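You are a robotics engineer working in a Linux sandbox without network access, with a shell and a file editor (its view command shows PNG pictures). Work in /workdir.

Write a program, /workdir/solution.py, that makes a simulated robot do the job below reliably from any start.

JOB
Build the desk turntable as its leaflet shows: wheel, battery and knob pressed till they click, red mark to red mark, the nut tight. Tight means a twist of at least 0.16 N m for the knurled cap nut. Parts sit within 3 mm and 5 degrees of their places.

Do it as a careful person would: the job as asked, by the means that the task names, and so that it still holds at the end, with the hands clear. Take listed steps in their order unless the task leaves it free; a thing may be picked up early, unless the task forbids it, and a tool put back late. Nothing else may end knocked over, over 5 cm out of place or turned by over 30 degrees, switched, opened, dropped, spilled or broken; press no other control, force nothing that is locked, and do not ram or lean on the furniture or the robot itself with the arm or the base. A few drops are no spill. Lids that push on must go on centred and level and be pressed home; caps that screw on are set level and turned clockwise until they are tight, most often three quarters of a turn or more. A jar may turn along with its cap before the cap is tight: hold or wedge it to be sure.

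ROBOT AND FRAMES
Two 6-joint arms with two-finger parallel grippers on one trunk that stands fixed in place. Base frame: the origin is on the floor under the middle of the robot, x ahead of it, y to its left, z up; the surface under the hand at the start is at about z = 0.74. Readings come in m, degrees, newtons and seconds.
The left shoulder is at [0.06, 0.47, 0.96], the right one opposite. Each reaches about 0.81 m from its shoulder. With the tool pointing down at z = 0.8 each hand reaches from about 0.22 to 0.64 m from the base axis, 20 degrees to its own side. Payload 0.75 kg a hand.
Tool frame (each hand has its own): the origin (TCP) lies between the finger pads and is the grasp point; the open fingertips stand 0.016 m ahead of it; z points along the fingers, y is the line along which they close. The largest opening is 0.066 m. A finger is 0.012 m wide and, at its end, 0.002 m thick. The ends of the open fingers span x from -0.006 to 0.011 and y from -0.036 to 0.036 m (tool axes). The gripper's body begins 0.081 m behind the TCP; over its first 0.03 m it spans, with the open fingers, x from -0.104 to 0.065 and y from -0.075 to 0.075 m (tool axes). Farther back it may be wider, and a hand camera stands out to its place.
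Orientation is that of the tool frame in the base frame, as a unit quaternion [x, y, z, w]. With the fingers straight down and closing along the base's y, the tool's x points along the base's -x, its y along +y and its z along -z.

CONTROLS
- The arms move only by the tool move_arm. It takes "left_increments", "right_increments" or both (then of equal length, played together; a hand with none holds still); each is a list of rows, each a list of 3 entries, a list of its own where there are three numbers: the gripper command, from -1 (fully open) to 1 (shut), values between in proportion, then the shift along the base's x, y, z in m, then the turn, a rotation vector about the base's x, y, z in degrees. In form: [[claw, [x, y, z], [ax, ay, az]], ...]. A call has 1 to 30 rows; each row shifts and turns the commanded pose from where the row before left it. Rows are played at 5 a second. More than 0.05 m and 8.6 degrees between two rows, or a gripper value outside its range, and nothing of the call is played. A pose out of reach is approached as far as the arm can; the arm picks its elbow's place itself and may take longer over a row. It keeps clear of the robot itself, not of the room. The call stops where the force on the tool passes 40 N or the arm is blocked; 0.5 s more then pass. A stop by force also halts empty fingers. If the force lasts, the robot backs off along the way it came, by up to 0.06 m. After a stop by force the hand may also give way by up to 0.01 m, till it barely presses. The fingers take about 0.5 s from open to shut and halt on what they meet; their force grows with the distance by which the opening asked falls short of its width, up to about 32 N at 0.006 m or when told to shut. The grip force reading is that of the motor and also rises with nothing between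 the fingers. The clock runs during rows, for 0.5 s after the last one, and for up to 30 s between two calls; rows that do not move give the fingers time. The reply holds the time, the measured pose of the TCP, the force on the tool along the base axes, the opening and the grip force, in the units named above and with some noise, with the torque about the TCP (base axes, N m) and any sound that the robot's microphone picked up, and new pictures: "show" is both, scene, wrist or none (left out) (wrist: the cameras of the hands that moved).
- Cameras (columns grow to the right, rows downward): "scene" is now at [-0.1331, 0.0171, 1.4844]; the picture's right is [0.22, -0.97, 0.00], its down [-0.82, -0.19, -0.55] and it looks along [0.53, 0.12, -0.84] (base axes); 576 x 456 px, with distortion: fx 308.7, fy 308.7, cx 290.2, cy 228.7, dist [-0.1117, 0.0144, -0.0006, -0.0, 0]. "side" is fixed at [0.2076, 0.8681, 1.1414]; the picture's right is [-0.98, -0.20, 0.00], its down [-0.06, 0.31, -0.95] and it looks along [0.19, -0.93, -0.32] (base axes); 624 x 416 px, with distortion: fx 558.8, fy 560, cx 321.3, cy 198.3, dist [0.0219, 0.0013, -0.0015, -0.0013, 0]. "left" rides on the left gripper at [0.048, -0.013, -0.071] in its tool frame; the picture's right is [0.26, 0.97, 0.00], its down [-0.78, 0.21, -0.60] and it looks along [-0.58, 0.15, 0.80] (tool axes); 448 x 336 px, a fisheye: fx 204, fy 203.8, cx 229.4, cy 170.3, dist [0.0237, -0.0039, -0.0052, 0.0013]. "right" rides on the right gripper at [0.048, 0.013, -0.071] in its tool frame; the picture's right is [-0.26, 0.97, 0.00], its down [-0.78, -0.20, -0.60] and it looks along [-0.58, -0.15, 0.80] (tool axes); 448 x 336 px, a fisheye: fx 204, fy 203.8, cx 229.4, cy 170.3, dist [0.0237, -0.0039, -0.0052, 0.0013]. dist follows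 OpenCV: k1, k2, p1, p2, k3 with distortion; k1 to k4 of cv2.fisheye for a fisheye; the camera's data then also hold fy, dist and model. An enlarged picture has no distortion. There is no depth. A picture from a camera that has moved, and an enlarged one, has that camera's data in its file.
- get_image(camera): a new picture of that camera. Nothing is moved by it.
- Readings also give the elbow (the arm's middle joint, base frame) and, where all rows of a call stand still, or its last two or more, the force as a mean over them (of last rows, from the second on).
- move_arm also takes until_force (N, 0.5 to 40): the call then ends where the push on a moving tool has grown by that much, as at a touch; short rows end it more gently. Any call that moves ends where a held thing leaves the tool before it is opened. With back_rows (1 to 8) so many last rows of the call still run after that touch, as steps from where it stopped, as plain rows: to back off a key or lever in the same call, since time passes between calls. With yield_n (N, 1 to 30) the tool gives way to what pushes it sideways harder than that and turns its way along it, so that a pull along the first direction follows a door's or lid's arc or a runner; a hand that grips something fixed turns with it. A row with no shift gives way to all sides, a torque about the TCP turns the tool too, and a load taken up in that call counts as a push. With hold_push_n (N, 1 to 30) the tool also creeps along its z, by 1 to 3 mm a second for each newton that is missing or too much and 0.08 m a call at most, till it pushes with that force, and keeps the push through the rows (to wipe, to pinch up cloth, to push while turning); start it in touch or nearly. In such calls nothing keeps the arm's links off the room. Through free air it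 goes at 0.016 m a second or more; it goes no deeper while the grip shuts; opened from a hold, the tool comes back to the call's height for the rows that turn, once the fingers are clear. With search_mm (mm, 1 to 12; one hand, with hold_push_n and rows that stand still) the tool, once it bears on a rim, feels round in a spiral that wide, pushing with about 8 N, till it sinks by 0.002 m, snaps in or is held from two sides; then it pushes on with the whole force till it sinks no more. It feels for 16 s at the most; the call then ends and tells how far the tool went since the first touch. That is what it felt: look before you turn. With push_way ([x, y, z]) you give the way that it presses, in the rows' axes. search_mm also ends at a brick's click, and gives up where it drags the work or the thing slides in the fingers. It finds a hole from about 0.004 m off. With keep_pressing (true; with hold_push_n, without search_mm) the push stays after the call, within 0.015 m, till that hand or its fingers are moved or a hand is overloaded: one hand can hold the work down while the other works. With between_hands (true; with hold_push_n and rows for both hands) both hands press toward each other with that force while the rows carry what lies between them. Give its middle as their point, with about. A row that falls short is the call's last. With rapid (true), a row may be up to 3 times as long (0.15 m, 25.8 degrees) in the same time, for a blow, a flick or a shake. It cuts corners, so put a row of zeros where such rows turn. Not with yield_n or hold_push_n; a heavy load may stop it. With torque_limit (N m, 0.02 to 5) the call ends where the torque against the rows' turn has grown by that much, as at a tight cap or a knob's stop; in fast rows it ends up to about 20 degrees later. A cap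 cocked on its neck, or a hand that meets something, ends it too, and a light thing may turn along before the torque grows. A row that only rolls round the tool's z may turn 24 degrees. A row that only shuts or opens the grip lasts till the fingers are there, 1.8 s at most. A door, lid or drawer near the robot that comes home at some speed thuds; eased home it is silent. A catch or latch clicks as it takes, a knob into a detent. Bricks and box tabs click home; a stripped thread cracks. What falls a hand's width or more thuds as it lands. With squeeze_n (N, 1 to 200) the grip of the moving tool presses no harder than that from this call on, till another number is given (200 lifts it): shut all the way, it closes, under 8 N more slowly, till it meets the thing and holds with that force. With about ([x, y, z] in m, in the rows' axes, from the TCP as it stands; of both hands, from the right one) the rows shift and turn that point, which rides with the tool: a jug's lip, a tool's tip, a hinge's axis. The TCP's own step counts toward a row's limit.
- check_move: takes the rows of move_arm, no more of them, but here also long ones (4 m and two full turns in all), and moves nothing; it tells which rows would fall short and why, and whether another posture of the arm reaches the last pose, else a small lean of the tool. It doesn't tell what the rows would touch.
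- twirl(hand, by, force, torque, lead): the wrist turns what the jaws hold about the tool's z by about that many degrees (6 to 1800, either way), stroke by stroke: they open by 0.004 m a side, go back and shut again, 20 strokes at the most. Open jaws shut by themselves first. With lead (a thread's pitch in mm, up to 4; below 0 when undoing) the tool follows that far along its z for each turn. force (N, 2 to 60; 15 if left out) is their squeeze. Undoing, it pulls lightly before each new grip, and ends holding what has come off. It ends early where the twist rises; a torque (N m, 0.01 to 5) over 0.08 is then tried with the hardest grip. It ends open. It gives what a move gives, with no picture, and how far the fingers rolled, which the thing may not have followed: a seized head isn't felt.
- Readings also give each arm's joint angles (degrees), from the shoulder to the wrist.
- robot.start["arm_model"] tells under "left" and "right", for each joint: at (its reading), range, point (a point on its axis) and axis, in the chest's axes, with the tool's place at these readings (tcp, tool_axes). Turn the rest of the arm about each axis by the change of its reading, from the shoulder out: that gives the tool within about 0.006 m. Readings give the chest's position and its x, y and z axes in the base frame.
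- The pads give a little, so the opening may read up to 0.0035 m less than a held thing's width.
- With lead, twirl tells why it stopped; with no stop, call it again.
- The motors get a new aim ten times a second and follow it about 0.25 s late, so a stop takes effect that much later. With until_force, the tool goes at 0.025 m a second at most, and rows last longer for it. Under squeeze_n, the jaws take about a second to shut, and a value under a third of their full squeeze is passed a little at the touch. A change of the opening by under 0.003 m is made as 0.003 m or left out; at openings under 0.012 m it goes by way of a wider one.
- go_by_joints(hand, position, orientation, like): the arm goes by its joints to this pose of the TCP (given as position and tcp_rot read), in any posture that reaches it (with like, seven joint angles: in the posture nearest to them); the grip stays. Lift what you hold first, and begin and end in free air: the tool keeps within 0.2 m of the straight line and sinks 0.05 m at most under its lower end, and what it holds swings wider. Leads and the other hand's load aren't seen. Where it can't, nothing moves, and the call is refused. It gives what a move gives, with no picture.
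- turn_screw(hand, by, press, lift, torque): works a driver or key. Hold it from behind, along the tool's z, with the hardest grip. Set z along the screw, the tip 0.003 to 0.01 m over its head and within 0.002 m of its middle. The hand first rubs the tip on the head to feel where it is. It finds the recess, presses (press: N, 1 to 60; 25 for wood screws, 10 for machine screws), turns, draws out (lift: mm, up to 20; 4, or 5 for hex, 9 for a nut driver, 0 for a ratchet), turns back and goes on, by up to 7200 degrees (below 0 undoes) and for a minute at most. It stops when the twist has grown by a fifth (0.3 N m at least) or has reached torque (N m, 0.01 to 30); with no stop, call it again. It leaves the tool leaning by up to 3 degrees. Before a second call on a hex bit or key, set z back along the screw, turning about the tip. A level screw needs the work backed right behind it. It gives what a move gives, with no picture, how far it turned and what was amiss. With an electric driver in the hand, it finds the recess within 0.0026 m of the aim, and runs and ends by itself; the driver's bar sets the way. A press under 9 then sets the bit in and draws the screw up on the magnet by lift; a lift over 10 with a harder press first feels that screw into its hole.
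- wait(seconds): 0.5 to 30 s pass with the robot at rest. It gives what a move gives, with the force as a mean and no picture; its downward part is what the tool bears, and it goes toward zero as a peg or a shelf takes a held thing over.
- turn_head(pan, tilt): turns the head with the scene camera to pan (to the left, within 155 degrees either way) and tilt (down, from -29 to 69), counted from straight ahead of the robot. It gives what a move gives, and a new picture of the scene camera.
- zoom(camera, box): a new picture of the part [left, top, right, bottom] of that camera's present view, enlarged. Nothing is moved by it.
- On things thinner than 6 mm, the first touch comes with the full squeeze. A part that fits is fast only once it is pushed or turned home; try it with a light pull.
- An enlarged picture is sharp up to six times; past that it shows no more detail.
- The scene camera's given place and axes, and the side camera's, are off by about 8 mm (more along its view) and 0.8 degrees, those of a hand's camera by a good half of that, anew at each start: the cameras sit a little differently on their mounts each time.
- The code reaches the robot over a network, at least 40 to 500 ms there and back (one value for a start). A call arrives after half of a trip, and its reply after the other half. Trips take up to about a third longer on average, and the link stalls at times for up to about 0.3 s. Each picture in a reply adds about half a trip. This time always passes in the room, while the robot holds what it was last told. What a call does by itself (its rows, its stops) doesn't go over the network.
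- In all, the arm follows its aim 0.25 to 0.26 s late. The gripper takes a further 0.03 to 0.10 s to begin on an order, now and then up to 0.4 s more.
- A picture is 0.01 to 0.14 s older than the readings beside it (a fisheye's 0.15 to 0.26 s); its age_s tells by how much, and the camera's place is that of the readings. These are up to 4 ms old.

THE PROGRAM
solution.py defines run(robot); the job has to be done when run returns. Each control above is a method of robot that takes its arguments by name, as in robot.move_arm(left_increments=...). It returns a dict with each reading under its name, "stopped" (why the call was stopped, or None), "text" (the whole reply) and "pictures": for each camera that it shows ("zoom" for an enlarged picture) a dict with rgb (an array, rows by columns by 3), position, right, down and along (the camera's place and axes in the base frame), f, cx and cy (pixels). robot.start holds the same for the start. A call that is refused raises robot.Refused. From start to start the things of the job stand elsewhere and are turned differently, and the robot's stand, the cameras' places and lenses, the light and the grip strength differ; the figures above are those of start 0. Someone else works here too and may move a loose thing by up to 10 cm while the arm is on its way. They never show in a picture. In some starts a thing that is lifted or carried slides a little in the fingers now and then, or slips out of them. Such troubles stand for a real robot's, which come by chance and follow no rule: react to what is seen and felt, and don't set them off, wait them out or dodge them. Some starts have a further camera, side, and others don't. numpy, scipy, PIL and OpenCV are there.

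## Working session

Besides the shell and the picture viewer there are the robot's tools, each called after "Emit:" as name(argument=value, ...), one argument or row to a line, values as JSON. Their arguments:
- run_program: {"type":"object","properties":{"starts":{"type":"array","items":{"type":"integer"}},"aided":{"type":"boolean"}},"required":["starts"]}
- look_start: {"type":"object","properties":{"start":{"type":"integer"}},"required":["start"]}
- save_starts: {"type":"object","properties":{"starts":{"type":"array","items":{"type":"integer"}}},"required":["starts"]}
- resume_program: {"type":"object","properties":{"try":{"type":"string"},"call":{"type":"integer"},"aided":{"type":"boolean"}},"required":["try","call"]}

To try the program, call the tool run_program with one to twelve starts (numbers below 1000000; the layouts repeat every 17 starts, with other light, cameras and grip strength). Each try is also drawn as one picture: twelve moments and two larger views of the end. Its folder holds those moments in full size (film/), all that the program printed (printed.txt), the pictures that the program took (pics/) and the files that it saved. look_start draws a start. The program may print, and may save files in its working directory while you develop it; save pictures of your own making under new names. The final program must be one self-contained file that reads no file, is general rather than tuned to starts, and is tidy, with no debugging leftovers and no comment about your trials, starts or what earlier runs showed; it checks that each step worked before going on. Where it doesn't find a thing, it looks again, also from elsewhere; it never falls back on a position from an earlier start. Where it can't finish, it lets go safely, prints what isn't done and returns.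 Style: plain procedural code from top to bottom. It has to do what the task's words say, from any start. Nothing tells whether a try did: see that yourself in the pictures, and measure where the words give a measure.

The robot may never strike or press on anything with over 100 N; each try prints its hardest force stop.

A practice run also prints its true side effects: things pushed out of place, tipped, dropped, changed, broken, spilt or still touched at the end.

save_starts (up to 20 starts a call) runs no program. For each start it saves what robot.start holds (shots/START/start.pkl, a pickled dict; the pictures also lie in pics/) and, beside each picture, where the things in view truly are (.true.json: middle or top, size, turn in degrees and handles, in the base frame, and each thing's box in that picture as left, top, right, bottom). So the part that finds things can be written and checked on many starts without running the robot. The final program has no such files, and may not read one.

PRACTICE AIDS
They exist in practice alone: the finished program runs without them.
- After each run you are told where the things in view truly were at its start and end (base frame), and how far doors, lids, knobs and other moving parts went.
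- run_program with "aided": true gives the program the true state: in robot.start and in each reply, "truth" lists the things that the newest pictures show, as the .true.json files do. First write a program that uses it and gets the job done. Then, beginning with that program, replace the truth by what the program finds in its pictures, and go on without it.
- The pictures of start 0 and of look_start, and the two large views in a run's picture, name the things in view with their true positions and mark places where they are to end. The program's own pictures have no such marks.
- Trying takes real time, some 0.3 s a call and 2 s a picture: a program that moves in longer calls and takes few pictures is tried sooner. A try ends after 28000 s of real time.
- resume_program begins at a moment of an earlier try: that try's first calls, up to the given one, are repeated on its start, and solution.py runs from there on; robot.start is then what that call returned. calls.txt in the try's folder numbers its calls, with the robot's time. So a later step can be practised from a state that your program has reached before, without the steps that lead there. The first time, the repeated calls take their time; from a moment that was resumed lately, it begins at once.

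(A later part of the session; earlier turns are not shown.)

View /workdir/runs/036_start136/film.png

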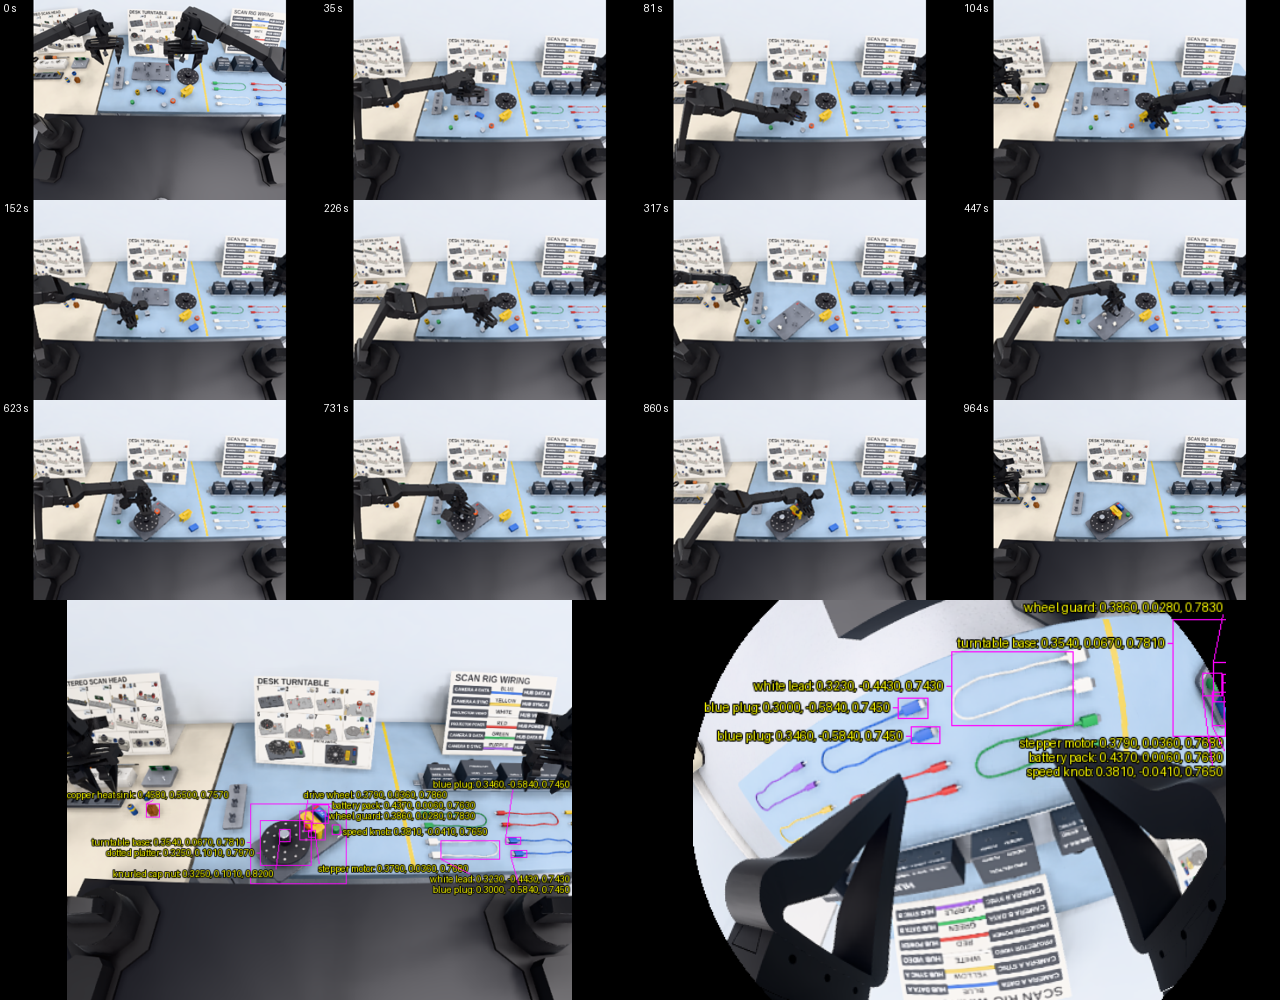

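```bash
cd /workdir; cat runs/036_start*/calls.txt | sed -E 's/^[0-9]+ [0-9.]+ s //' | cut -c1-120 | sort | uniq -c | sort -rn | head; cat runs/036_start*/printed.txt | sort | uniq -c; ls runs/036_start139/pics | wc -l; ls runs/036_start139/pics | head -5; df -h /workdir | tail -1; du -sh runs; cat dev/harness.py | head -120
```

```text
   4523 move_arm
   1897 zoom
    292 go_by_joints
     12 turn_head
     12 The turntable is built.
358
000_left.json
000_left.png
000_right.json
000_right.png
000_scene.json
/dev/vda        252G   39G   43G  48% /
37G	runs
"""Dev harness: logs, overlays, checkpoints, replay."""
import sys, os, time, pickle, copy, traceback, glob
sys.path.insert(0,'/workdir/dev')
import numpy as np, cv2
import main as M
np.set_printoptions(precision=1,suppress=True,linewidth=200)
S=dict(call=0,t=0,depth=0,log=None,fits=[],truth={},save=True,npic=0,replies={},last=None)
def log(*a):
    print(f"[{S['call']:4d} {S['t']:6.1f}]"+'  '*S['depth'],*a,file=S['log'],flush=True)
class Proxy:
    def __init__(s,robot): s.robot=robot; s.start=robot.start; s.Refused=robot.Refused
    def __getattr__(s,name):
        def call(**k):
            S['call']+=1
            try: r=getattr(s.robot,name)(**k)
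            except s.Refused as e: log('REFUSED',name,e); raise
            S['t']=r.get('time_s',S['t'])
            if 'left_position' in r: S['last']=r
            if S['save']:
                with open('replies.pkl','ab') as f:
                    pickle.dump((S['call'],name,k,{**r,'pictures':{c:{a:b for a,b in p.items() if a!='rgb' or name=='turn_head'} for c,p in r.get('pictures',{}).items()}}),f)
            extra=[l for l in r['text'].split('\n') if not l.startswith(('time_s','left_','right_','chest','head pan','left joints allow','right joints allow','truth')) and l.strip()]
            if r.get('heard'): log('heard',r['heard'])
            extra=[l for l in extra if not l.startswith(('stops so far','heard'))]
            if name!='zoom' and (r.get('stopped') or extra and name!='turn_head' and extra!=['ok']): log('<<',name,r.get('stopped'),' | '.join(extra)[:300])
            seen={}
            for t in r.get('truth') or []: seen.setdefault(t['name'],[]).append(t)
            S['truth'].update(seen)
            return r
        return call
def short(a):
    if isinstance(a,np.ndarray):
        if a.shape==(4,4): return f"<{a[0,3]:.1f},{a[1,3]:.1f},{a[2,3]:.1f} t{M.angle_between(a[:3,2],M.UP*np.sign(a[2,2]+1e-9)):.1f} y{M.heading(a[:,0]):.0f}>"
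        return str(a) if a.size<8 else '.'
    if isinstance(a,dict): return ('{'+' '.join(f'{k}={short(v)}' for k,v in a.items() if k!='grip')+'}') if 'grip' in a else '.'
    if isinstance(a,tuple): return '('+' '.join(map(short,a))+')'
    if isinstance(a,(float,np.floating)): return f'{a:.2f}'
    if isinstance(a,(str,int,bool,np.bool_,np.integer)) or a is None: return str(a)
    return ''
def overlay(tag):
    byview={}
    for shape,X,q,views,blinds in S['fits']:
        for v in views:
            e=byview.setdefault(id(v),(v,{}))[1]; k=len(shape['edges'])
            if k not in e or q>e[k][2]: e[k]=(shape,X,q,blinds)
    S['fits'].clear()
    for v,e in byview.values():
        im=np.clip(v['image'],0,255).astype('u1'); y=14
        for shape,X,q,blinds in e.values():
            for u in M.outline(v.get('shape',shape),X,v,blinds,5)[1]: cv2.circle(im,(int(u[0]*16),int(u[1]*16)),12,(255,0,255),-1,cv2.LINE_AA,4)
        cv2.putText(im,f"{v.get('call',0)} {tag} "+' '.join(f'{x[2]:.2f}' for x in e.values()),(3,14),0,0.5,(255,0,0),1,cv2.LINE_AA)
        cv2.imwrite(f"{S['dir']}/{v.get('call',0):04d}_{tag}.jpg",im[...,::-1],[1,92])
    return [[round(x[2],2) for x in e.values()] for v,e in byview.values()]
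def trace(name,pic=False,post=None,enter=False):
    if not hasattr(M,name): return
    f=getattr(M,name)
    def g(*a,**k):
        args=' '.join(filter(None,map(short,a)))
        if enter: log(name,args); S['depth']+=1
        if pic: S['fits'].clear()
        try: r=f(*a,**k)
        finally: S['depth']-=enter
        o=overlay(name) if pic else ''
        p=post(r,*a) if post else ''
        if p is not None: log('=',name,'' if enter else args,'->',short(r),o,p)
        return r
    setattr(M,name,g)
def miss(r,robot,hand,target,*a,**k):
    L=S['last']; return f"err{M.offset(M.tool_pose(hand),target)} F{np.array(L[hand+'_wrist_force'])}"
def told(n):
    if n not in S.get('dropped',()): return ''
    k=M.kind_of(n); X=M.THINGS.get(n)
    return ' MID'+('-' if X is None else str(M.middle_of(k,X).round()))+' TRUE'+str([([round(1000*c) for c in t['centre']],t['tilt']) for name,ts in S['truth'].items() if k in name and ('holder' not in name and 'guard' not in name or k=='guard') for t in ts])
def dropper(counts,seed):
    rng=np.random.default_rng(seed); travel=M.travel; S['dropped']=set()
    def t(robot,hand,target,over=None):
        arm=M.ARMS[hand]
        if over is None or counts.get(M.kind_of(arm['part']),0)<rng.random(): return travel(robot,hand,target,over)
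        counts[M.kind_of(arm['part'])]-=1
        path=M.line(hand,M.tool_pose(hand),over[0],30)+[M.joints_for(hand,T) for T in over[1:]]+M.line(hand,over[-1],target,25)
        k=rng.integers(1,len(path)+1); cs=[M.command_for(hand,q,0) for q in path[:k+3]]; rows=[]
        for i,c in enumerate(cs+cs[-1:]*2):
            st=M.offset(c,arm['command']); n=int(max(M.norm(st[:3])/48,M.norm(st[3:])/8.4))+1; arm['command']=c
            rows+=[[1 if i<k else M.claw_for(arm['width']+12),(st[:3]/n/1000).tolist(),(st[3:]/n).tolist()]]*n
        for f in range(0,len(rows),30):
            if M.note(robot.move_arm(**{hand+'_increments':rows[f:f+30]}))['stopped']: M.halted(hand); break
        arm['claw']=M.claw_for(arm['width']+12); M.glide(robot,hand,M.raised(M.tool_pose(hand),40)); M.set_jaws(robot,hand,0,5)
        log('DROP',arm['part'],k,len(path),short(M.forward(hand,path[k-1]))); S['dropped'].add(arm['part']); return False
    M.travel=t
def state(): return copy.deepcopy((M.ARMS,M.THINGS,{k:v for k,v in M.WORLD.items()}))
def restore(st):
    for d,s in zip((M.ARMS,M.THINGS,M.WORLD),copy.deepcopy(st)): d.clear(); d.update(s)
    W=M.WORLD
    if 'last seen' not in W:
        W['last seen']=dict(W.get('picked',{})); W['picked']=set(W.get('picked',{})); W['strayed']=set()
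        if 'colours' in W:
            for n in M.NAMES:
                if n in M.THINGS: W['last seen'][n]=W['colours'],M.middle_of(M.kind_of(n),M.THINGS[n])
                elif n not in W['last seen'] and W['in vain'].get(M.kind_of(n)): W['last seen'][n]=W['colours'],W['in vain'][M.kind_of(n)][-1]
def checkpoint():
    if S['save']: pickle.dump(state(),open(f"cp/{S['call']:04d}.pkl",'wb'))
def install(dir='ov',logfile='log.txt'):
    S['log']=open(logfile,'w') if logfile else sys.stdout; S['dir']=dir; os.makedirs(dir,exist_ok=True)
    if S['save']: os.makedirs('cp',exist_ok=True)
    fit=M.fit
    def fit2(shape,X,views,freedom,blinds=(),*a,**k):
        r=fit(shape,X,views,freedom,blinds,*a,**k); S['fits'].append((shape,r[0],r[1],views,blinds)); return r
    M.fit=fit2
    zoom=M.zoom
    def zoom2(*a,**k):
        v=zoom(*a,**k); v['call']=S['call']; return v
    M.zoom=zoom2
    ov=M.overview
    def ov2(*a,**k):
        S['view']=ov(*a,**k); return S['view']
    M.overview=ov2
    def surveyed(r,*a,**k):
        S['fits'].clear(); v=S['view']; im=np.clip(v['image'],0,255).astype('u1')
        for n,X in M.THINGS.items():
            for u in M.outline(M.shape_of(M.kind_of(n)),X,v,M.obstacles(n),3)[1]: cv2.circle(im,(int(u[0]*16),int(u[1]*16)),8,(255,0,255),-1,cv2.LINE_AA,4)
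```

```bash
cd /workdir; cp dev/stub.py solution.py; cat solution.py
```

```text
import sys; sys.path.insert(0,'/workdir/dev')
import harness as H
def run(robot): H.go(robot)
```

Emit:
run_program(
  starts=[147,148,149,150,151,152,153,154,155,156,157,158],
  aided=true,
)

```text
start 147: the program ran to its end; ended at 902 s after 536 calls; force stops 0; side effects: none; picture: runs/037_start147/film.png
truly, at the start (base frame, m): turntable base middle [0.56, 0.0, 0.781], turned -83.0 degrees; roller middle [0.66, 0.229, 0.751], turned 49.0 degrees; roller middle [0.317, 0.052, 0.752], turned 121.0 degrees; roller middle [0.331, 0.254, 0.752], turned 121.0 degrees; brass bearing middle [0.371, 0.199, 0.754], turned -178.0 degrees; stepper motor middle [0.392, -0.026, 0.76], turned 177.0 degrees; dotted platter middle [0.557, -0.26, 0.755], turned -98.0 degrees; wheel guard middle [0.416, -0.32, 0.768], turned -51.0 degrees; drive wheel middle [0.35, 0.15, 0.747], turned -5.0 degrees; knurled cap nut middle [0.439, 0.015, 0.748], turned -173.0 degrees; battery pack middle [0.302, -0.339, 0.751], turned -137.0 degrees; speed knob middle [0.385, -0.223, 0.75], turned -57.0 degrees; roller holder middle [0.531, 0.195, 0.756], turned -98.0 degrees; copper heat sink middle [0.458, 0.45, 0.757], turned -84.0 degrees; white plug middle [0.3, -0.429, 0.746], turned 0.0 degrees; white plug middle [0.346, -0.429, 0.746], turned 0.0 degrees
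truly, at the end (base frame, m): turntable base middle [0.329, -0.093, 0.781], turned -75.0 degrees; roller middle [0.282, -0.085, 0.77], turned -135.0 degrees; roller middle [0.305, -0.001, 0.77], turned 105.0 degrees; roller middle [0.365, -0.064, 0.77], turned -15.0 degrees; brass bearing middle [0.317, -0.05, 0.769], turned 133.0 degrees; stepper motor middle [0.339, -0.133, 0.768], turned -76.0 degrees; dotted platter middle [0.317, -0.05, 0.797], turned -84.0 degrees; wheel guard middle [0.341, -0.142, 0.783], turned -75.0 degrees; drive wheel middle [0.339, -0.133, 0.786], turned 18.0 degrees; knurled cap nut middle [0.317, -0.05, 0.82], turned -24.0 degrees; battery pack middle [0.378, -0.184, 0.763], turned -75.0 degrees; speed knob middle [0.307, -0.202, 0.765], turned -57.0 degrees; white plug middle [0.3, -0.429, 0.746], turned 0.0 degrees; white lead middle [0.323, -0.543, 0.743]; white plug middle [0.346, -0.429, 0.746], turned 0.0 degrees; green plug middle [0.405, -0.429, 0.745], turned 0.0 degrees
The turntable is built.
done 11 cpu 59 calls 536 t 902.1 real 1408

start 148: the program ran to its end; ended at 842 s after 522 calls; force stops 0; side effects: none; picture: runs/037_start148/film.png
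truly, at the start (base frame, m): turntable base middle [0.543, 0.002, 0.781], turned -80.0 degrees; roller middle [0.386, 0.203, 0.752], turned 67.0 degrees; roller middle [0.541, 0.237, 0.752], turned -74.0 degrees; roller middle [0.415, 0.253, 0.752], turned 29.0 degrees; brass bearing middle [0.318, 0.225, 0.754], turned -114.0 degrees; stepper motor middle [0.31, 0.032, 0.76], turned 114.0 degrees; dotted platter middle [0.433, -0.288, 0.755], turned 158.0 degrees; wheel guard middle [0.312, -0.111, 0.768], turned 39.0 degrees; drive wheel middle [0.414, 0.034, 0.747], turned 8.0 degrees; knurled cap nut middle [0.405, -0.104, 0.748], turned 86.0 degrees; battery pack middle [0.29, -0.201, 0.751], turned -179.0 degrees; speed knob middle [0.625, -0.174, 0.75], turned 173.0 degrees; green plug middle [0.405, -0.429, 0.745], turned 0.0 degrees; white plug middle [0.346, -0.429, 0.746], turned 0.0 degrees; green plug middle [0.451, -0.429, 0.745], turned 0.0 degrees; white plug middle [0.3, -0.429, 0.746], turned 0.0 degrees
truly, at the end (base frame, m): turntable base middle [0.376, 0.025, 0.781], turned -66.0 degrees; roller middle [0.329, 0.026, 0.77], turned 54.0 degrees; roller middle [0.407, 0.061, 0.77], turned -6.0 degrees; roller middle [0.338, 0.111, 0.77], turned -66.0 degrees; brass bearing middle [0.358, 0.066, 0.769], turned -122.0 degrees; stepper motor middle [0.393, -0.012, 0.768], turned -156.0 degrees; dotted platter middle [0.358, 0.066, 0.797], turned -149.0 degrees; wheel guard middle [0.397, -0.021, 0.783], turned -66.0 degrees; drive wheel middle [0.393, -0.012, 0.786], turned 7.0 degrees; knurled cap nut middle [0.358, 0.066, 0.82], turned -30.0 degrees; battery pack middle [0.44, -0.056, 0.763], turned -66.0 degrees; speed knob middle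 [0.373, -0.086, 0.765], turned -118.0 degrees; white lead middle [0.323, -0.544, 0.743]; white plug middle [0.3, -0.429, 0.746], turned 0.0 degrees; white plug middle [0.346, -0.429, 0.746], turned 0.0 degrees; laser module middle [0.458, 0.52, 0.761], turned -90.0 degrees
The turntable is built.
done 11 cpu 43 calls 522 t 842.2 real 1200

start 149: the program ran to its end; ended at 982 s after 538 calls; force stops 0; side effects: none; picture: runs/037_start149/film.png
truly, at the start (base frame, m): turntable base middle [0.551, -0.027, 0.781], turned -81.0 degrees; roller middle [0.309, 0.129, 0.752], turned -130.0 degrees; roller middle [0.62, 0.216, 0.751], turned -122.0 degrees; roller middle [0.53, 0.11, 0.752], turned 45.0 degrees; brass bearing middle [0.33, 0.221, 0.754], turned -108.0 degrees; stepper motor middle [0.361, -0.11, 0.76], turned 180.0 degrees; dotted platter middle [0.535, -0.286, 0.755], turned 139.0 degrees; wheel guard middle [0.364, -0.226, 0.768], turned -67.0 degrees; drive wheel middle [0.338, 0.019, 0.747], turned 2.0 degrees; knurled cap nut middle [0.4, -0.054, 0.748], turned 78.0 degrees; battery pack middle [0.411, 0.08, 0.751], turned 31.0 degrees; speed knob middle [0.285, -0.187, 0.75], turned -84.0 degrees; green plug middle [0.405, -0.429, 0.745], turned 0.0 degrees; green plug middle [0.451, -0.429, 0.745], turned 0.0 degrees; white plug middle [0.346, -0.429, 0.746], turned 0.0 degrees; white plug middle [0.3, -0.429, 0.746], turned 0.0 degrees
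truly, at the end (base frame, m): turntable base middle [0.368, -0.001, 0.781], turned -64.0 degrees; roller middle [0.397, 0.036, 0.77], turned 176.0 degrees; roller middle [0.321, -0.001, 0.77], turned 56.0 degrees; roller middle [0.326, 0.085, 0.77], turned 116.0 degrees; brass bearing middle [0.348, 0.039, 0.769], turned -109.0 degrees; stepper motor middle [0.386, -0.037, 0.768], turned 116.0 degrees; dotted platter middle [0.348, 0.04, 0.797], turned 167.0 degrees; wheel guard middle [0.39, -0.046, 0.783], turned -64.0 degrees; drive wheel middle [0.386, -0.037, 0.786], turned 26.0 degrees; knurled cap nut middle [0.348, 0.04, 0.82], turned -95.0 degrees; battery pack middle [0.434, -0.08, 0.763], turned -64.0 degrees; speed knob middle [0.369, -0.112, 0.765], turned -56.0 degrees; white lead middle [0.323, -0.544, 0.743]; white plug middle [0.3, -0.429, 0.746], turned 0.0 degrees; white plug middle [0.346, -0.429, 0.746], turned 0.0 degrees; laser module middle [0.458, 0.52, 0.761], turned -90.0 degrees
The turntable is built.
done 11 cpu 52 calls 538 t 982.1 real 1369

start 150: the program ran to its end; ended at 961 s after 518 calls; force stops 0; side effects: none; picture: runs/037_start150/film.png
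truly, at the start (base frame, m): turntable base middle [0.548, -0.017, 0.781], turned 76.0 degrees; roller middle [0.567, 0.248, 0.752], turned -123.0 degrees; roller middle [0.306, 0.104, 0.752], turned -148.0 degrees; roller middle [0.405, 0.185, 0.752], turned -100.0 degrees; brass bearing middle [0.313, 0.219, 0.754], turned -89.0 degrees; stepper motor middle [0.441, -0.233, 0.76], turned -85.0 degrees; dotted platter middle [0.59, -0.314, 0.755], turned 0.0 degrees; wheel guard middle [0.379, -0.167, 0.768], turned -86.0 degrees; drive wheel middle [0.377, 0.054, 0.747], turned 65.0 degrees; knurled cap nut middle [0.353, -0.252, 0.748], turned 175.0 degrees; battery pack middle [0.459, -0.316, 0.751], turned 111.0 degrees; speed knob middle [0.288, -0.006, 0.75], turned -20.0 degrees; green plug middle [0.451, -0.429, 0.745], turned 0.0 degrees; roller holder middle [0.523, 0.185, 0.756], turned -90.0 degrees; green plug middle [0.405, -0.429, 0.745], turned 0.0 degrees; white plug middle [0.346, -0.429, 0.746], turned 0.0 degrees
truly, at the end (base frame, m): turntable base middle [0.353, -0.002, 0.781], turned 39.0 degrees; roller middle [0.31, 0.018, 0.77], turned 99.0 degrees; roller middle [0.28, -0.062, 0.77], turned -141.0 degrees; roller middle [0.364, -0.048, 0.77], turned -21.0 degrees; brass bearing middle [0.318, -0.03, 0.769], turned 174.0 degrees; stepper motor middle [0.384, 0.024, 0.768], turned -141.0 degrees; dotted platter middle [0.318, -0.03, 0.797], turned 128.0 degrees; wheel guard middle [0.392, 0.03, 0.783], turned 39.0 degrees; drive wheel middle [0.384, 0.024, 0.786], turned 109.0 degrees; knurled cap nut middle [0.318, -0.03, 0.82], turned 18.0 degrees; battery pack middle [0.415, 0.081, 0.764], turned 39.0 degrees; speed knob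 middle [0.461, 0.024, 0.766], turned 66.0 degrees; white plug middle [0.3, -0.429, 0.746], turned 0.0 degrees; white lead middle [0.323, -0.544, 0.743]; white plug middle [0.346, -0.429, 0.746], turned 0.0 degrees; laser module middle [0.458, 0.52, 0.761], turned -90.0 degrees
The turntable is built.
done 11 cpu 40 calls 518 t 961.1 real 1322

start 151: the program ran to its end; ended at 1072 s after 595 calls; force stops 0; side effects: none; picture: runs/037_start151/film.png
truly, at the start (base frame, m): turntable base middle [0.473, 0.035, 0.781], turned -90.0 degrees; roller middle [0.347, 0.247, 0.752], turned -178.0 degrees; roller middle [0.585, 0.245, 0.752], turned -117.0 degrees; roller middle [0.522, 0.19, 0.751], turned -114.0 degrees; brass bearing middle [0.279, 0.056, 0.754], turned 26.0 degrees; stepper motor middle [0.332, 0.072, 0.76], turned 20.0 degrees; dotted platter middle [0.52, -0.213, 0.755], turned 32.0 degrees; wheel guard middle [0.27, 0.243, 0.768], turned 162.0 degrees; drive wheel middle [0.305, -0.035, 0.747], turned 70.0 degrees; knurled cap nut middle [0.378, -0.184, 0.748], turned -51.0 degrees; battery pack middle [0.319, -0.13, 0.751], turned -178.0 degrees; speed knob middle [0.314, -0.191, 0.75], turned -50.0 degrees; roller holder middle [0.473, 0.235, 0.756], turned -90.0 degrees; white plug middle [0.296, -0.379, 0.746], turned 0.0 degrees; green plug middle [0.355, -0.379, 0.745], turned 0.0 degrees; white plug middle [0.25, -0.379, 0.746], turned 0.0 degrees
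truly, at the end (base frame, m): turntable base middle [0.338, 0.006, 0.781], turned -56.0 degrees; roller middle [0.286, 0.084, 0.77], turned 124.0 degrees; roller middle [0.363, 0.047, 0.77], turned 4.0 degrees; roller middle [0.291, -0.002, 0.77], turned 64.0 degrees; brass bearing middle [0.313, 0.043, 0.769], turned 46.0 degrees; stepper motor middle [0.36, -0.027, 0.768], turned 124.0 degrees; dotted platter middle [0.313, 0.043, 0.797], turned 49.0 degrees; wheel guard middle [0.366, -0.036, 0.783], turned -56.0 degrees; drive wheel middle [0.36, -0.027, 0.786], turned 57.0 degrees; knurled cap nut middle [0.313, 0.043, 0.82], turned 161.0 degrees; battery pack middle [0.414, -0.064, 0.763], turned -57.0 degrees; speed knob middle [0.354, -0.104, 0.765], turned 1.0 degrees; copper heat sink middle [0.408, 0.5, 0.757], turned -84.0 degrees; white lead middle [0.273, -0.494, 0.743]; laser module middle [0.408, 0.57, 0.761], turned -90.0 degrees; green lead middle [0.378, -0.494, 0.743]
The turntable is built.
done 11 cpu 72 calls 595 t 1071.9 real 1535

start 152: the program ran to its end; ended at 996 s after 576 calls; force stops 0; side effects: none; picture: runs/037_start152/film.png
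truly, at the start (base frame, m): turntable base middle [0.536, -0.021, 0.781], turned -86.0 degrees; roller middle [0.33, -0.054, 0.752], turned 31.0 degrees; roller middle [0.341, 0.228, 0.752], turned 90.0 degrees; roller middle [0.36, 0.077, 0.752], turned -29.0 degrees; brass bearing middle [0.333, 0.008, 0.754], turned -22.0 degrees; stepper motor middle [0.293, 0.088, 0.76], turned 42.0 degrees; dotted platter middle [0.525, -0.303, 0.755], turned -174.0 degrees; wheel guard middle [0.409, -0.094, 0.768], turned -177.0 degrees; drive wheel middle [0.389, 0.215, 0.747], turned 48.0 degrees; knurled cap nut middle [0.414, 0.069, 0.748], turned -44.0 degrees; battery pack middle [0.414, -0.197, 0.751], turned 7.0 degrees; speed knob middle [0.358, -0.128, 0.75], turned 85.0 degrees; roller holder middle [0.523, 0.185, 0.756], turned -90.0 degrees; green plug middle [0.405, -0.429, 0.745], turned 0.0 degrees; white plug middle [0.346, -0.429, 0.746], turned 0.0 degrees; green plug middle [0.451, -0.429, 0.745], turned 0.0 degrees
truly, at the end (base frame, m): turntable base middle [0.339, -0.137, 0.781], turned -74.0 degrees; roller middle [0.312, -0.047, 0.77], turned 106.0 degrees; roller middle [0.375, -0.106, 0.77], turned 166.0 degrees; roller middle [0.292, -0.13, 0.77], turned -134.0 degrees; brass bearing middle [0.326, -0.094, 0.769], turned -100.0 degrees; stepper motor middle [0.35, -0.176, 0.768], turned 16.0 degrees; dotted platter middle [0.326, -0.094, 0.797], turned 170.0 degrees; wheel guard middle [0.353, -0.185, 0.783], turned -74.0 degrees; drive wheel middle [0.35, -0.176, 0.786], turned 125.0 degrees; knurled cap nut middle [0.326, -0.094, 0.82], turned 140.0 degrees; battery pack middle [0.391, -0.226, 0.763], turned -74.0 degrees; speed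 knob middle [0.321, -0.247, 0.765], turned 49.0 degrees; white plug middle [0.3, -0.429, 0.746], turned 0.0 degrees; white lead middle [0.323, -0.544, 0.743]; white plug middle [0.346, -0.429, 0.746], turned 0.0 degrees; green plug middle [0.405, -0.429, 0.745], turned 0.0 degrees
The turntable is built.
done 11 cpu 46 calls 576 t 996.4 real 1486

start 153: the program ran to its end; ended at 1129 s after 545 calls; force stops 0; side effects: none; picture: runs/037_start153/film.png
truly, at the start (base frame, m): turntable base middle [0.54, 0.07, 0.781], turned -92.0 degrees; roller middle [0.498, 0.353, 0.752], turned -3.0 degrees; roller middle [0.425, 0.349, 0.752], turned 26.0 degrees; roller middle [0.439, 0.22, 0.753], turned 10.0 degrees; brass bearing middle [0.367, 0.147, 0.754], turned -140.0 degrees; stepper motor middle [0.395, 0.082, 0.76], turned -71.0 degrees; dotted platter middle [0.503, -0.162, 0.755], turned -92.0 degrees; wheel guard middle [0.373, -0.143, 0.768], turned -143.0 degrees; drive wheel middle [0.315, -0.06, 0.747], turned 167.0 degrees; knurled cap nut middle [0.288, -0.01, 0.748], turned 14.0 degrees; battery pack middle [0.385, 0.009, 0.751], turned -29.0 degrees; speed knob middle [0.303, 0.171, 0.75], turned 161.0 degrees; roller holder middle [0.485, 0.28, 0.756], turned -86.0 degrees; white plug middle [0.3, -0.329, 0.746], turned 0.0 degrees; white plug middle [0.346, -0.329, 0.746], turned 0.0 degrees; green plug middle [0.405, -0.329, 0.745], turned 0.0 degrees
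truly, at the end (base frame, m): turntable base middle [0.35, 0.07, 0.781], turned -82.0 degrees; roller middle [0.336, 0.163, 0.77], turned -82.0 degrees; roller middle [0.39, 0.096, 0.77], turned -22.0 degrees; roller middle [0.305, 0.083, 0.77], turned -142.0 degrees; brass bearing middle [0.344, 0.114, 0.769], turned -133.0 degrees; stepper motor middle [0.356, 0.03, 0.768], turned 8.0 degrees; dotted platter middle [0.344, 0.114, 0.797], turned -68.0 degrees; wheel guard middle [0.358, 0.02, 0.783], turned -82.0 degrees; drive wheel middle [0.356, 0.03, 0.786], turned 162.0 degrees; knurled cap nut middle [0.344, 0.114, 0.82], turned 165.0 degrees; battery pack middle [0.39, -0.026, 0.763], turned -82.0 degrees; speed knob middle [0.318, -0.036, 0.765], turned -160.0 degrees; white lead middle [0.323, -0.444, 0.743]; blue plug middle [0.3, -0.584, 0.745], turned 0.0 degrees; blue plug middle [0.346, -0.584, 0.745], turned 0.0 degrees; copper heat sink middle [0.458, 0.55, 0.757], turned -84.0 degrees
The turntable is built.
done 11 cpu 54 calls 545 t 1129.3 real 1553

start 154: the program ran to its end; ended at 997 s after 540 calls; force stops 0; side effects: none; picture: runs/037_start154/film.png
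truly, at the start (base frame, m): turntable base middle [0.5, 0.032, 0.781], turned -78.0 degrees; roller middle [0.489, 0.255, 0.764], turned -30.0 degrees; roller middle [0.349, 0.093, 0.752], turned 148.0 degrees; roller middle [0.444, 0.256, 0.764], turned -12.0 degrees; brass bearing middle [0.358, 0.183, 0.754], turned 6.0 degrees; stepper motor middle [0.35, 0.234, 0.76], turned -71.0 degrees; dotted platter middle [0.505, -0.222, 0.755], turned -102.0 degrees; wheel guard middle [0.317, -0.039, 0.768], turned -76.0 degrees; drive wheel middle [0.244, 0.205, 0.747], turned -89.0 degrees; knurled cap nut middle [0.242, 0.264, 0.748], turned 97.0 degrees; battery pack middle [0.325, -0.111, 0.751], turned 120.0 degrees; speed knob middle [0.275, -0.172, 0.75], turned -175.0 degrees; roller holder middle [0.486, 0.23, 0.756], turned -88.0 degrees; white plug middle [0.296, -0.379, 0.746], turned 0.0 degrees; white plug middle [0.25, -0.379, 0.746], turned 0.0 degrees; green plug middle [0.355, -0.379, 0.745], turned 0.0 degrees
truly, at the end (base frame, m): turntable base middle [0.346, 0.042, 0.781], turned -76.0 degrees; roller middle [0.383, 0.072, 0.77], turned -16.0 degrees; roller middle [0.324, 0.134, 0.77], turned 104.0 degrees; roller middle [0.3, 0.051, 0.77], turned 44.0 degrees; brass bearing middle [0.335, 0.086, 0.769], turned 7.0 degrees; stepper motor middle [0.356, 0.003, 0.768], turned -76.0 degrees; dotted platter middle [0.336, 0.086, 0.797], turned -89.0 degrees; wheel guard middle [0.358, -0.006, 0.783], turned -76.0 degrees; drive wheel middle [0.356, 0.003, 0.786], turned 72.0 degrees; knurled cap nut middle [0.336, 0.086, 0.82], turned 173.0 degrees; battery pack middle [0.394, -0.049, 0.763], turned -77.0 degrees; speed knob middle [0.323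, -0.066, 0.765], turned -130.0 degrees; copper heat sink middle [0.408, 0.5, 0.757], turned -84.0 degrees; white lead middle [0.273, -0.494, 0.743]; laser module middle [0.408, 0.57, 0.761], turned -90.0 degrees; green lead middle [0.378, -0.494, 0.743]
The turntable is built.
done 11 cpu 62 calls 540 t 996.6 real 1424

start 155: the program ran to its end; ended at 1136 s after 556 calls; force stops 0; side effects: none; picture: runs/037_start155/film.png
truly, at the start (base frame, m): turntable base middle [0.534, -0.006, 0.781], turned -105.0 degrees; roller middle [0.337, 0.104, 0.752], turned 78.0 degrees; roller middle [0.295, 0.096, 0.752], turned -108.0 degrees; roller middle [0.54, 0.245, 0.752], turned 138.0 degrees; brass bearing middle [0.374, 0.176, 0.754], turned 161.0 degrees; stepper motor middle [0.311, 0.219, 0.76], turned 100.0 degrees; dotted platter middle [0.576, -0.264, 0.755], turned -81.0 degrees; wheel guard middle [0.339, -0.088, 0.768], turned -102.0 degrees; drive wheel middle [0.35, 0.035, 0.747], turned 95.0 degrees; knurled cap nut middle [0.3, -0.258, 0.748], turned -19.0 degrees; battery pack middle [0.444, -0.285, 0.751], turned 27.0 degrees; speed knob middle [0.379, -0.163, 0.75], turned -127.0 degrees; roller holder middle [0.525, 0.201, 0.756], turned -90.0 degrees; white plug middle [0.3, -0.429, 0.746], turned 0.0 degrees; white plug middle [0.346, -0.429, 0.746], turned 0.0 degrees; green plug middle [0.405, -0.429, 0.745], turned 0.0 degrees
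truly, at the end (base frame, m): turntable base middle [0.345, -0.134, 0.781], turned -98.0 degrees; roller middle [0.39, -0.12, 0.77], turned 143.0 degrees; roller middle [0.357, -0.04, 0.77], turned -98.0 degrees; roller middle [0.305, -0.108, 0.77], turned -158.0 degrees; brass bearing middle [0.351, -0.089, 0.769], turned -171.0 degrees; stepper motor middle [0.339, -0.174, 0.768], turned 82.0 degrees; dotted platter middle [0.351, -0.089, 0.797], turned -89.0 degrees; wheel guard middle [0.338, -0.183, 0.783], turned -98.0 degrees; drive wheel middle [0.339, -0.174, 0.786], turned -13.0 degrees; knurled cap nut middle [0.351, -0.089, 0.82], turned 116.0 degrees; battery pack middle [0.356, -0.237, 0.763], turned -98.0 degrees; speed knob middle [0.284, -0.227, 0.765], turned -137.0 degrees; white plug middle [0.3, -0.429, 0.746], turned 0.0 degrees; white lead middle [0.323, -0.544, 0.743]; white plug middle [0.346, -0.429, 0.746], turned 0.0 degrees; green plug middle [0.405, -0.429, 0.745], turned 0.0 degrees
The turntable is built.
done 11 cpu 60 calls 556 t 1135.6 real 1526

start 156: the program ran to its end; ended at 1009 s after 582 calls; force stops 0; side effects: none; picture: runs/037_start156/film.png
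truly, at the start (base frame, m): turntable base middle [0.493, 0.116, 0.781], turned -92.0 degrees; roller middle [0.273, 0.14, 0.752], turned 128.0 degrees; roller middle [0.34, 0.108, 0.752], turned -111.0 degrees; roller middle [0.349, 0.271, 0.764], turned -52.0 degrees; brass bearing middle [0.35, 0.391, 0.754], turned -129.0 degrees; stepper motor middle [0.359, -0.001, 0.76], turned -82.0 degrees; dotted platter middle [0.448, -0.149, 0.755], turned 161.0 degrees; wheel guard middle [0.325, 0.048, 0.768], turned -90.0 degrees; drive wheel middle [0.245, 0.207, 0.747], turned -145.0 degrees; knurled cap nut middle [0.269, -0.017, 0.748], turned 116.0 degrees; battery pack middle [0.302, -0.151, 0.751], turned 116.0 degrees; speed knob middle [0.262, -0.086, 0.75], turned 27.0 degrees; roller holder middle [0.389, 0.3, 0.756], turned -85.0 degrees; white plug middle [0.296, -0.279, 0.746], turned 0.0 degrees; white plug middle [0.25, -0.279, 0.746], turned 0.0 degrees; green plug middle [0.355, -0.279, 0.745], turned 0.0 degrees
truly, at the end (base frame, m): turntable base middle [0.323, 0.06, 0.781], turned -89.0 degrees; roller middle [0.322, 0.155, 0.77], turned 91.0 degrees; roller middle [0.365, 0.08, 0.77], turned 151.0 degrees; roller middle [0.28, 0.08, 0.77], turned -150.0 degrees; brass bearing middle [0.322, 0.105, 0.769], turned -166.0 degrees; stepper motor middle [0.323, 0.02, 0.768], turned -179.0 degrees; dotted platter middle [0.322, 0.105, 0.797], turned 174.0 degrees; wheel guard middle [0.323, 0.01, 0.783], turned -90.0 degrees; drive wheel middle [0.323, 0.02, 0.786], turned -113.0 degrees; knurled cap nut middle [0.322, 0.105, 0.82], turned -158.0 degrees; battery pack middle [0.349, -0.039, 0.763], turned -90.0 degrees; speed knob middle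 [0.276, -0.04, 0.765], turned -78.0 degrees; blue plug middle [0.296, -0.534, 0.745], turned 0.0 degrees; red plug middle [0.355, -0.534, 0.746], turned 0.0 degrees; blue plug middle [0.25, -0.534, 0.745], turned 0.0 degrees; red plug middle [0.401, -0.534, 0.746], turned 0.0 degrees
The turntable is built.
done 11 cpu 52 calls 582 t 1008.6 real 1414

start 157: the program ran to its end; ended at 1121 s after 572 calls; force stops 0; side effects: none; picture: runs/037_start157/film.png
truly, at the start (base frame, m): turntable base middle [0.566, 0.008, 0.781], turned -90.0 degrees; roller middle [0.61, 0.177, 0.764], turned 145.0 degrees; roller middle [0.493, 0.17, 0.764], turned 58.0 degrees; roller middle [0.44, 0.242, 0.752], turned -133.0 degrees; brass bearing middle [0.306, 0.173, 0.754], turned 122.0 degrees; stepper motor middle [0.349, 0.003, 0.76], turned -89.0 degrees; dotted platter middle [0.59, -0.273, 0.755], turned 101.0 degrees; wheel guard middle [0.423, -0.02, 0.768], turned -36.0 degrees; drive wheel middle [0.436, 0.097, 0.747], turned 172.0 degrees; knurled cap nut middle [0.405, -0.214, 0.748], turned 159.0 degrees; battery pack middle [0.445, -0.155, 0.751], turned 82.0 degrees; speed knob middle [0.317, -0.174, 0.75], turned -130.0 degrees; roller holder middle [0.523, 0.185, 0.756], turned -90.0 degrees
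truly, at the end (base frame, m): turntable base middle [0.361, 0.037, 0.781], turned -66.0 degrees; roller middle [0.314, 0.038, 0.77], turned 54.0 degrees; roller middle [0.392, 0.073, 0.77], turned -5.0 degrees; roller middle [0.322, 0.123, 0.77], turned 114.0 degrees; brass bearing middle [0.343, 0.079, 0.769], turned 99.0 degrees; stepper motor middle [0.378, 0.001, 0.768], turned -156.0 degrees; dotted platter middle [0.343, 0.078, 0.797], turned 110.0 degrees; wheel guard middle [0.382, -0.008, 0.783], turned -66.0 degrees; drive wheel middle [0.378, 0.001, 0.786], turned 90.0 degrees; knurled cap nut middle [0.343, 0.078, 0.82], turned 81.0 degrees; battery pack middle [0.425, -0.044, 0.763], turned -66.0 degrees; speed knob middle [0.359, -0.073, 0.765], turned -94.0 degrees; white plug middle [0.3, -0.429, 0.746], turned 0.0 degrees; white lead middle [0.323, -0.544, 0.743]; white plug middle [0.346, -0.429, 0.746], turned 0.0 degrees; green plug middle [0.405, -0.429, 0.745], turned 0.0 degrees
The turntable is built.
done 11 cpu 65 calls 572 t 1120.6 real 1611

start 158: the program ran to its end; ended at 531 s after 331 calls; force stops 0; side effects: none; picture: runs/037_start158/film.png
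truly, at the start (base frame, m): turntable base middle [0.517, 0.01, 0.781], turned -92.0 degrees; roller middle [0.369, 0.088, 0.752], turned -62.0 degrees; roller middle [0.628, -0.086, 0.752], turned -71.0 degrees; roller middle [0.561, 0.242, 0.752], turned 54.0 degrees; brass bearing middle [0.328, 0.219, 0.754], turned 115.0 degrees; stepper motor middle [0.644, -0.017, 0.76], turned 141.0 degrees; dotted platter middle [0.579, -0.27, 0.755], turned -167.0 degrees; wheel guard middle [0.328, -0.097, 0.768], turned -57.0 degrees; drive wheel middle [0.316, 0.118, 0.747], turned -159.0 degrees; knurled cap nut middle [0.307, 0.038, 0.748], turned 54.0 degrees; battery pack middle [0.351, -0.29, 0.751], turned 104.0 degrees; speed knob middle [0.329, -0.213, 0.75], turned 28.0 degrees; roller holder middle [0.523, 0.185, 0.756], turned -90.0 degrees; copper heat sink middle [0.458, 0.45, 0.757], turned -84.0 degrees; white plug middle [0.346, -0.429, 0.746], turned 0.0 degrees; white plug middle [0.3, -0.429, 0.746], turned 0.0 degrees
truly, at the end (base frame, m): turntable base middle [0.397, -0.127, 0.781], turned -75.0 degrees; roller middle [0.372, -0.036, 0.77], turned -75.0 degrees; roller middle [0.35, -0.119, 0.77], turned 45.0 degrees; roller middle [0.434, -0.096, 0.77], turned 165.0 degrees; brass bearing middle [0.328, 0.219, 0.754], turned 115.0 degrees; stepper motor middle [0.644, -0.017, 0.76], turned 141.0 degrees; dotted platter middle [0.579, -0.27, 0.755], turned -167.0 degrees; wheel guard middle [0.541, -0.056, 0.768], turned -60.0 degrees; drive wheel middle [0.316, 0.118, 0.747], turned -159.0 degrees; knurled cap nut middle [0.307, 0.038, 0.748], turned 54.0 degrees; battery pack middle [0.351, -0.29, 0.751], turned 104.0 degrees; speed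 knob middle [0.432, -0.311, 0.75], turned 15.0 degrees; white plug middle [0.3, -0.429, 0.746], turned 0.0 degrees; white lead middle [0.323, -0.544, 0.743]; white plug middle [0.346, -0.429, 0.746], turned 0.0 degrees; green plug middle [0.405, -0.429, 0.745], turned 0.0 degrees
Not done: the motor is not fitted; the bearing is not fitted; the wheel is not fitted; the platter is not fitted; the nut is not fitted; the guard is not fitted; the knob is not fitted; the battery is not fitted.
done 3 cpu 60 calls 331 t 530.9 real 673
```

```bash
cd /workdir; ./dl 037_start158 | cut -c1-170; cat lg; W=200 ./lg 037_start158 215 275 . | head -90
```

```text
106 pick -> {hand=left width=10 pick=<516,54,804 t23 y118> put=<400,-73,804 t22 y118> place=None cost=1.18 pose=<515,7,740 t0 y-92>} 
121 pick -> {hand=left width=24 pick=<367,87,762 t15 y118> put=<368,-36,781 t14 y105> place=None cost=0.41 pose=<367,87,751 t89 y-64>} 
147 pick -> {hand=left width=24 pick=<561,241,763 t30 y54> put=<428,-94,779 t33 y174> place=None cost=4.75 pose=<559,239,752 t89 y-127>} 
168 pick  
175 plan roller 3  
175 make_room roller 3 <-20,-43,29 t90 y-60>
177 plan roller 3  
177 plan platter .  
199 pick -> {hand=right width=24 pick=<614,-162,762 t22 y14> put=<352,-115,777 t22 y-135> place=None cost=1.95 pose=<620,-160,752 t89 y-163>} 
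221 plan motor  
221 make_room motor <40,0,7 t0 y0>
223 plan motor  
228 make_room motor <40,0,7 t0 y0>
230 plan motor  
235 make_room motor <40,0,7 t0 y0>
237 plan motor  
242 make_room motor <40,0,7 t0 y0>
244 plan motor  
249 make_room motor <40,0,7 t0 y0>
251 plan motor  
256 make_room motor <40,0,7 t0 y0>
258 plan motor  
263 make_room motor <40,0,7 t0 y0>
265 plan motor  
270 make_room motor <40,0,7 t0 y0>
272 plan motor  
277 make_room motor <40,0,7 t0 y0>
279 plan motor  
284 make_room motor <40,0,7 t0 y0>
286 plan motor  
291 make_room motor <40,0,7 t0 y0>
293 plan motor  
298 make_room motor <40,0,7 t0 y0>
300 plan motor  
305 make_room motor <40,0,7 t0 y0>
307 plan motor  
312 make_room motor <40,0,7 t0 y0>
314 plan motor  
319 make_room motor <40,0,7 t0 y0>
321 plan motor  
326 make_room motor <40,0,7 t0 y0>
328 plan motor  
#!/bin/bash
# lg RUN [from] [to] [regex]: compact log
grep -v "joints allow\|CHECKPOINT\|= search" /workdir/runs/$1/log.txt | awk -v a=${2:-0} -v b=${3:-99999} '{n=substr($0,2,4)+0; if(n>=a&&n<=b) print}' | sed -E 's/^\[ *([0-9]+) +([0-9]+)\.[0-9]\] */\1 /; s/ -> (True|None)//; s/ +/ /g; s/(glide|settle|travel|press) (left|right) <[^>]*>/\1/; s/ (left|right) / /; s/(move_arm None )?hand out of reach, approached as far as the arm can://; s/(plan [a-z]+( [0-9])?) <[^>]*>/\1/; s/ = / /; s/the commanded pose is now.*//' | grep -E "${4:-.}" | cut -c1-${W:-170}
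215 set_jaws 37.00 4 w36.5
216 glide err[0.4 0.6 0.7 0.1 0.1 0. ] F[-0.7 0. -3.8]
217 find_base <-20.0,-43.3,29.5 t90.0 y-60> -> . [[0.76]] <395.3,-129.4,740.8 t0.1 y-75>
217 check_seat 2 -> (<348.7,-120.6,770.1 t88.4 y41> True) [[0.68]] [ 0.4 0.8 -0.2 1.2 -1.2 0.8]
217 mount 
217 advance 
218 glide err[ 0.9 -0. 1. 0. -0.1 0. ] F[-0.1 0. -4.9]
221 survey missing []
221 plan motor 
221 make_room motor <40.3,0.0,7.5 t0.0 y0>
221 examine motor
222 travel err[-18.1 -13.1 -7.6 -0.1 0.2 -0.1] F[-9.4 -6.7 -1. ]
223 inspect motor -> 1.71 [[0.81]] <643.1,-18.1,740.2 t0.6 y51>
223 examine 
223 plan motor 
224 make_room 
225 glide err[-3.7 -2.8 -0.8 0.4 -0.4 0. ] F[ 9.7 7.1 -1.4]
228 survey missing []
228 plan motor 
228 make_room motor <40.3,0.0,7.5 t0.0 y0>
228 examine motor
229 travel err[-20.1 -12.8 -7.7 -0.2 0.4 0.1] F[-11.5 -10.1 -1.4]
230 inspect motor -> 1.79 [[0.81]] <643.0,-18.3,740.2 t0.6 y51>
230 examine 
230 plan motor 
231 make_room 
232 glide err[-5. -4. -5.5 -0.3 0.3 0. ] F[-0.8 -0.6 -3.8]
235 survey missing []
235 plan motor 
235 make_room motor <40.3,0.0,7.5 t0.0 y0>
235 examine motor
236 travel err[-19.4 -13.6 -8.7 -0.2 0.6 -0.2] F[-9.9 -7.4 0.2]
237 inspect motor -> 1.44 [[0.82]] <643.1,-18.4,740.2 t0.6 y51>
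237 examine 
237 plan motor 
238 make_room 
239 glide err[-6.1 -4.1 -7.7 -0.3 0.3 0. ] F[12.3 9.9 -0.2]
242 survey missing []
242 plan motor 
242 make_room motor <40.3,0.0,7.5 t0.0 y0>
242 examine motor
243 travel err[-19.7 -14.1 -8.5 -0.4 0.6 0. ] F[-10.7 -8.3 -0.2]
244 inspect motor -> 1.42 [[0.82]] <643.0,-18.3,740.2 t0.7 y51>
244 examine 
244 plan motor 
245 make_room 
246 glide err[-4.7 -3.3 -3.5 0.2 -0.3 0. ] F[12.4 10.4 -1.1]
249 survey missing []
249 plan motor 
249 make_room motor <40.3,0.0,7.5 t0.0 y0>
249 examine motor
250 travel err[-17.5 -12.2 -5.3 0.1 -0. 0.1] F[-2. -1.3 1.8]
251 inspect motor -> 1.49 [[0.8]] <643.2,-18.2,740.2 t0.7 y51>
251 examine 
251 plan motor 
252 make_room 
253 glide err[-5.4 -4.2 -6.3 -0.2 0.3 -0.1] F[ 9.9 7.1 -1.5]
256 survey missing []
256 plan motor 
256 make_room motor <40.3,0.0,7.5 t0.0 y0>
256 examine motor
257 travel err[-18.2 -12.7 -3.2 0.2 -0. 0.1] F[1.3 0.6 2.2]
258 inspect motor -> 1.48 [[0.81]] <642.9,-18.3,740.2 t0.7 y51>
258 examine 
258 plan motor 
259 make_room 
260 glide err[-5.6 -4.2 -6.6 -0.3 0.3 0. ] F[11.9 10.2 -1.3]
263 survey missing []
263 plan motor 
263 make_room motor <40.3,0.0,7.5 t0.0 y0>
263 examine motor
264 travel err[-18.9 -13. -7.6 -0.3 0.4 -0.1] F[-8.5 -6.1 0.5]
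265 inspect motor -> 1.45 [[0.82]] <643.0,-18.5,740.2 t0.6 y51>
265 examine 
265 plan motor 
266 make_room 
267 glide err[-6.6 -5.2 -9.9 -0.6 0.8 0.2] F[ 2.5 1.9 -2.5]
270 survey missing []
270 plan motor 
270 make_room motor <40.3,0.0,7.5 t0.0 y0>
270 examine motor
271 travel err[-19.6 -12.6 -7.2 -0. 0. 0.2] F[-7.7 -6.5 0.1]
272 inspect motor -> 1.60 [[0.81]] <642.8,-18.4,740.2 t0.7 y51>
272 examine 
272 plan motor 
273 make_room 
274 glide err[-4.2 -2.2 -2.8 0.1 -0.1 -0.2] F[ 4.6 2.7 -3.1]
```

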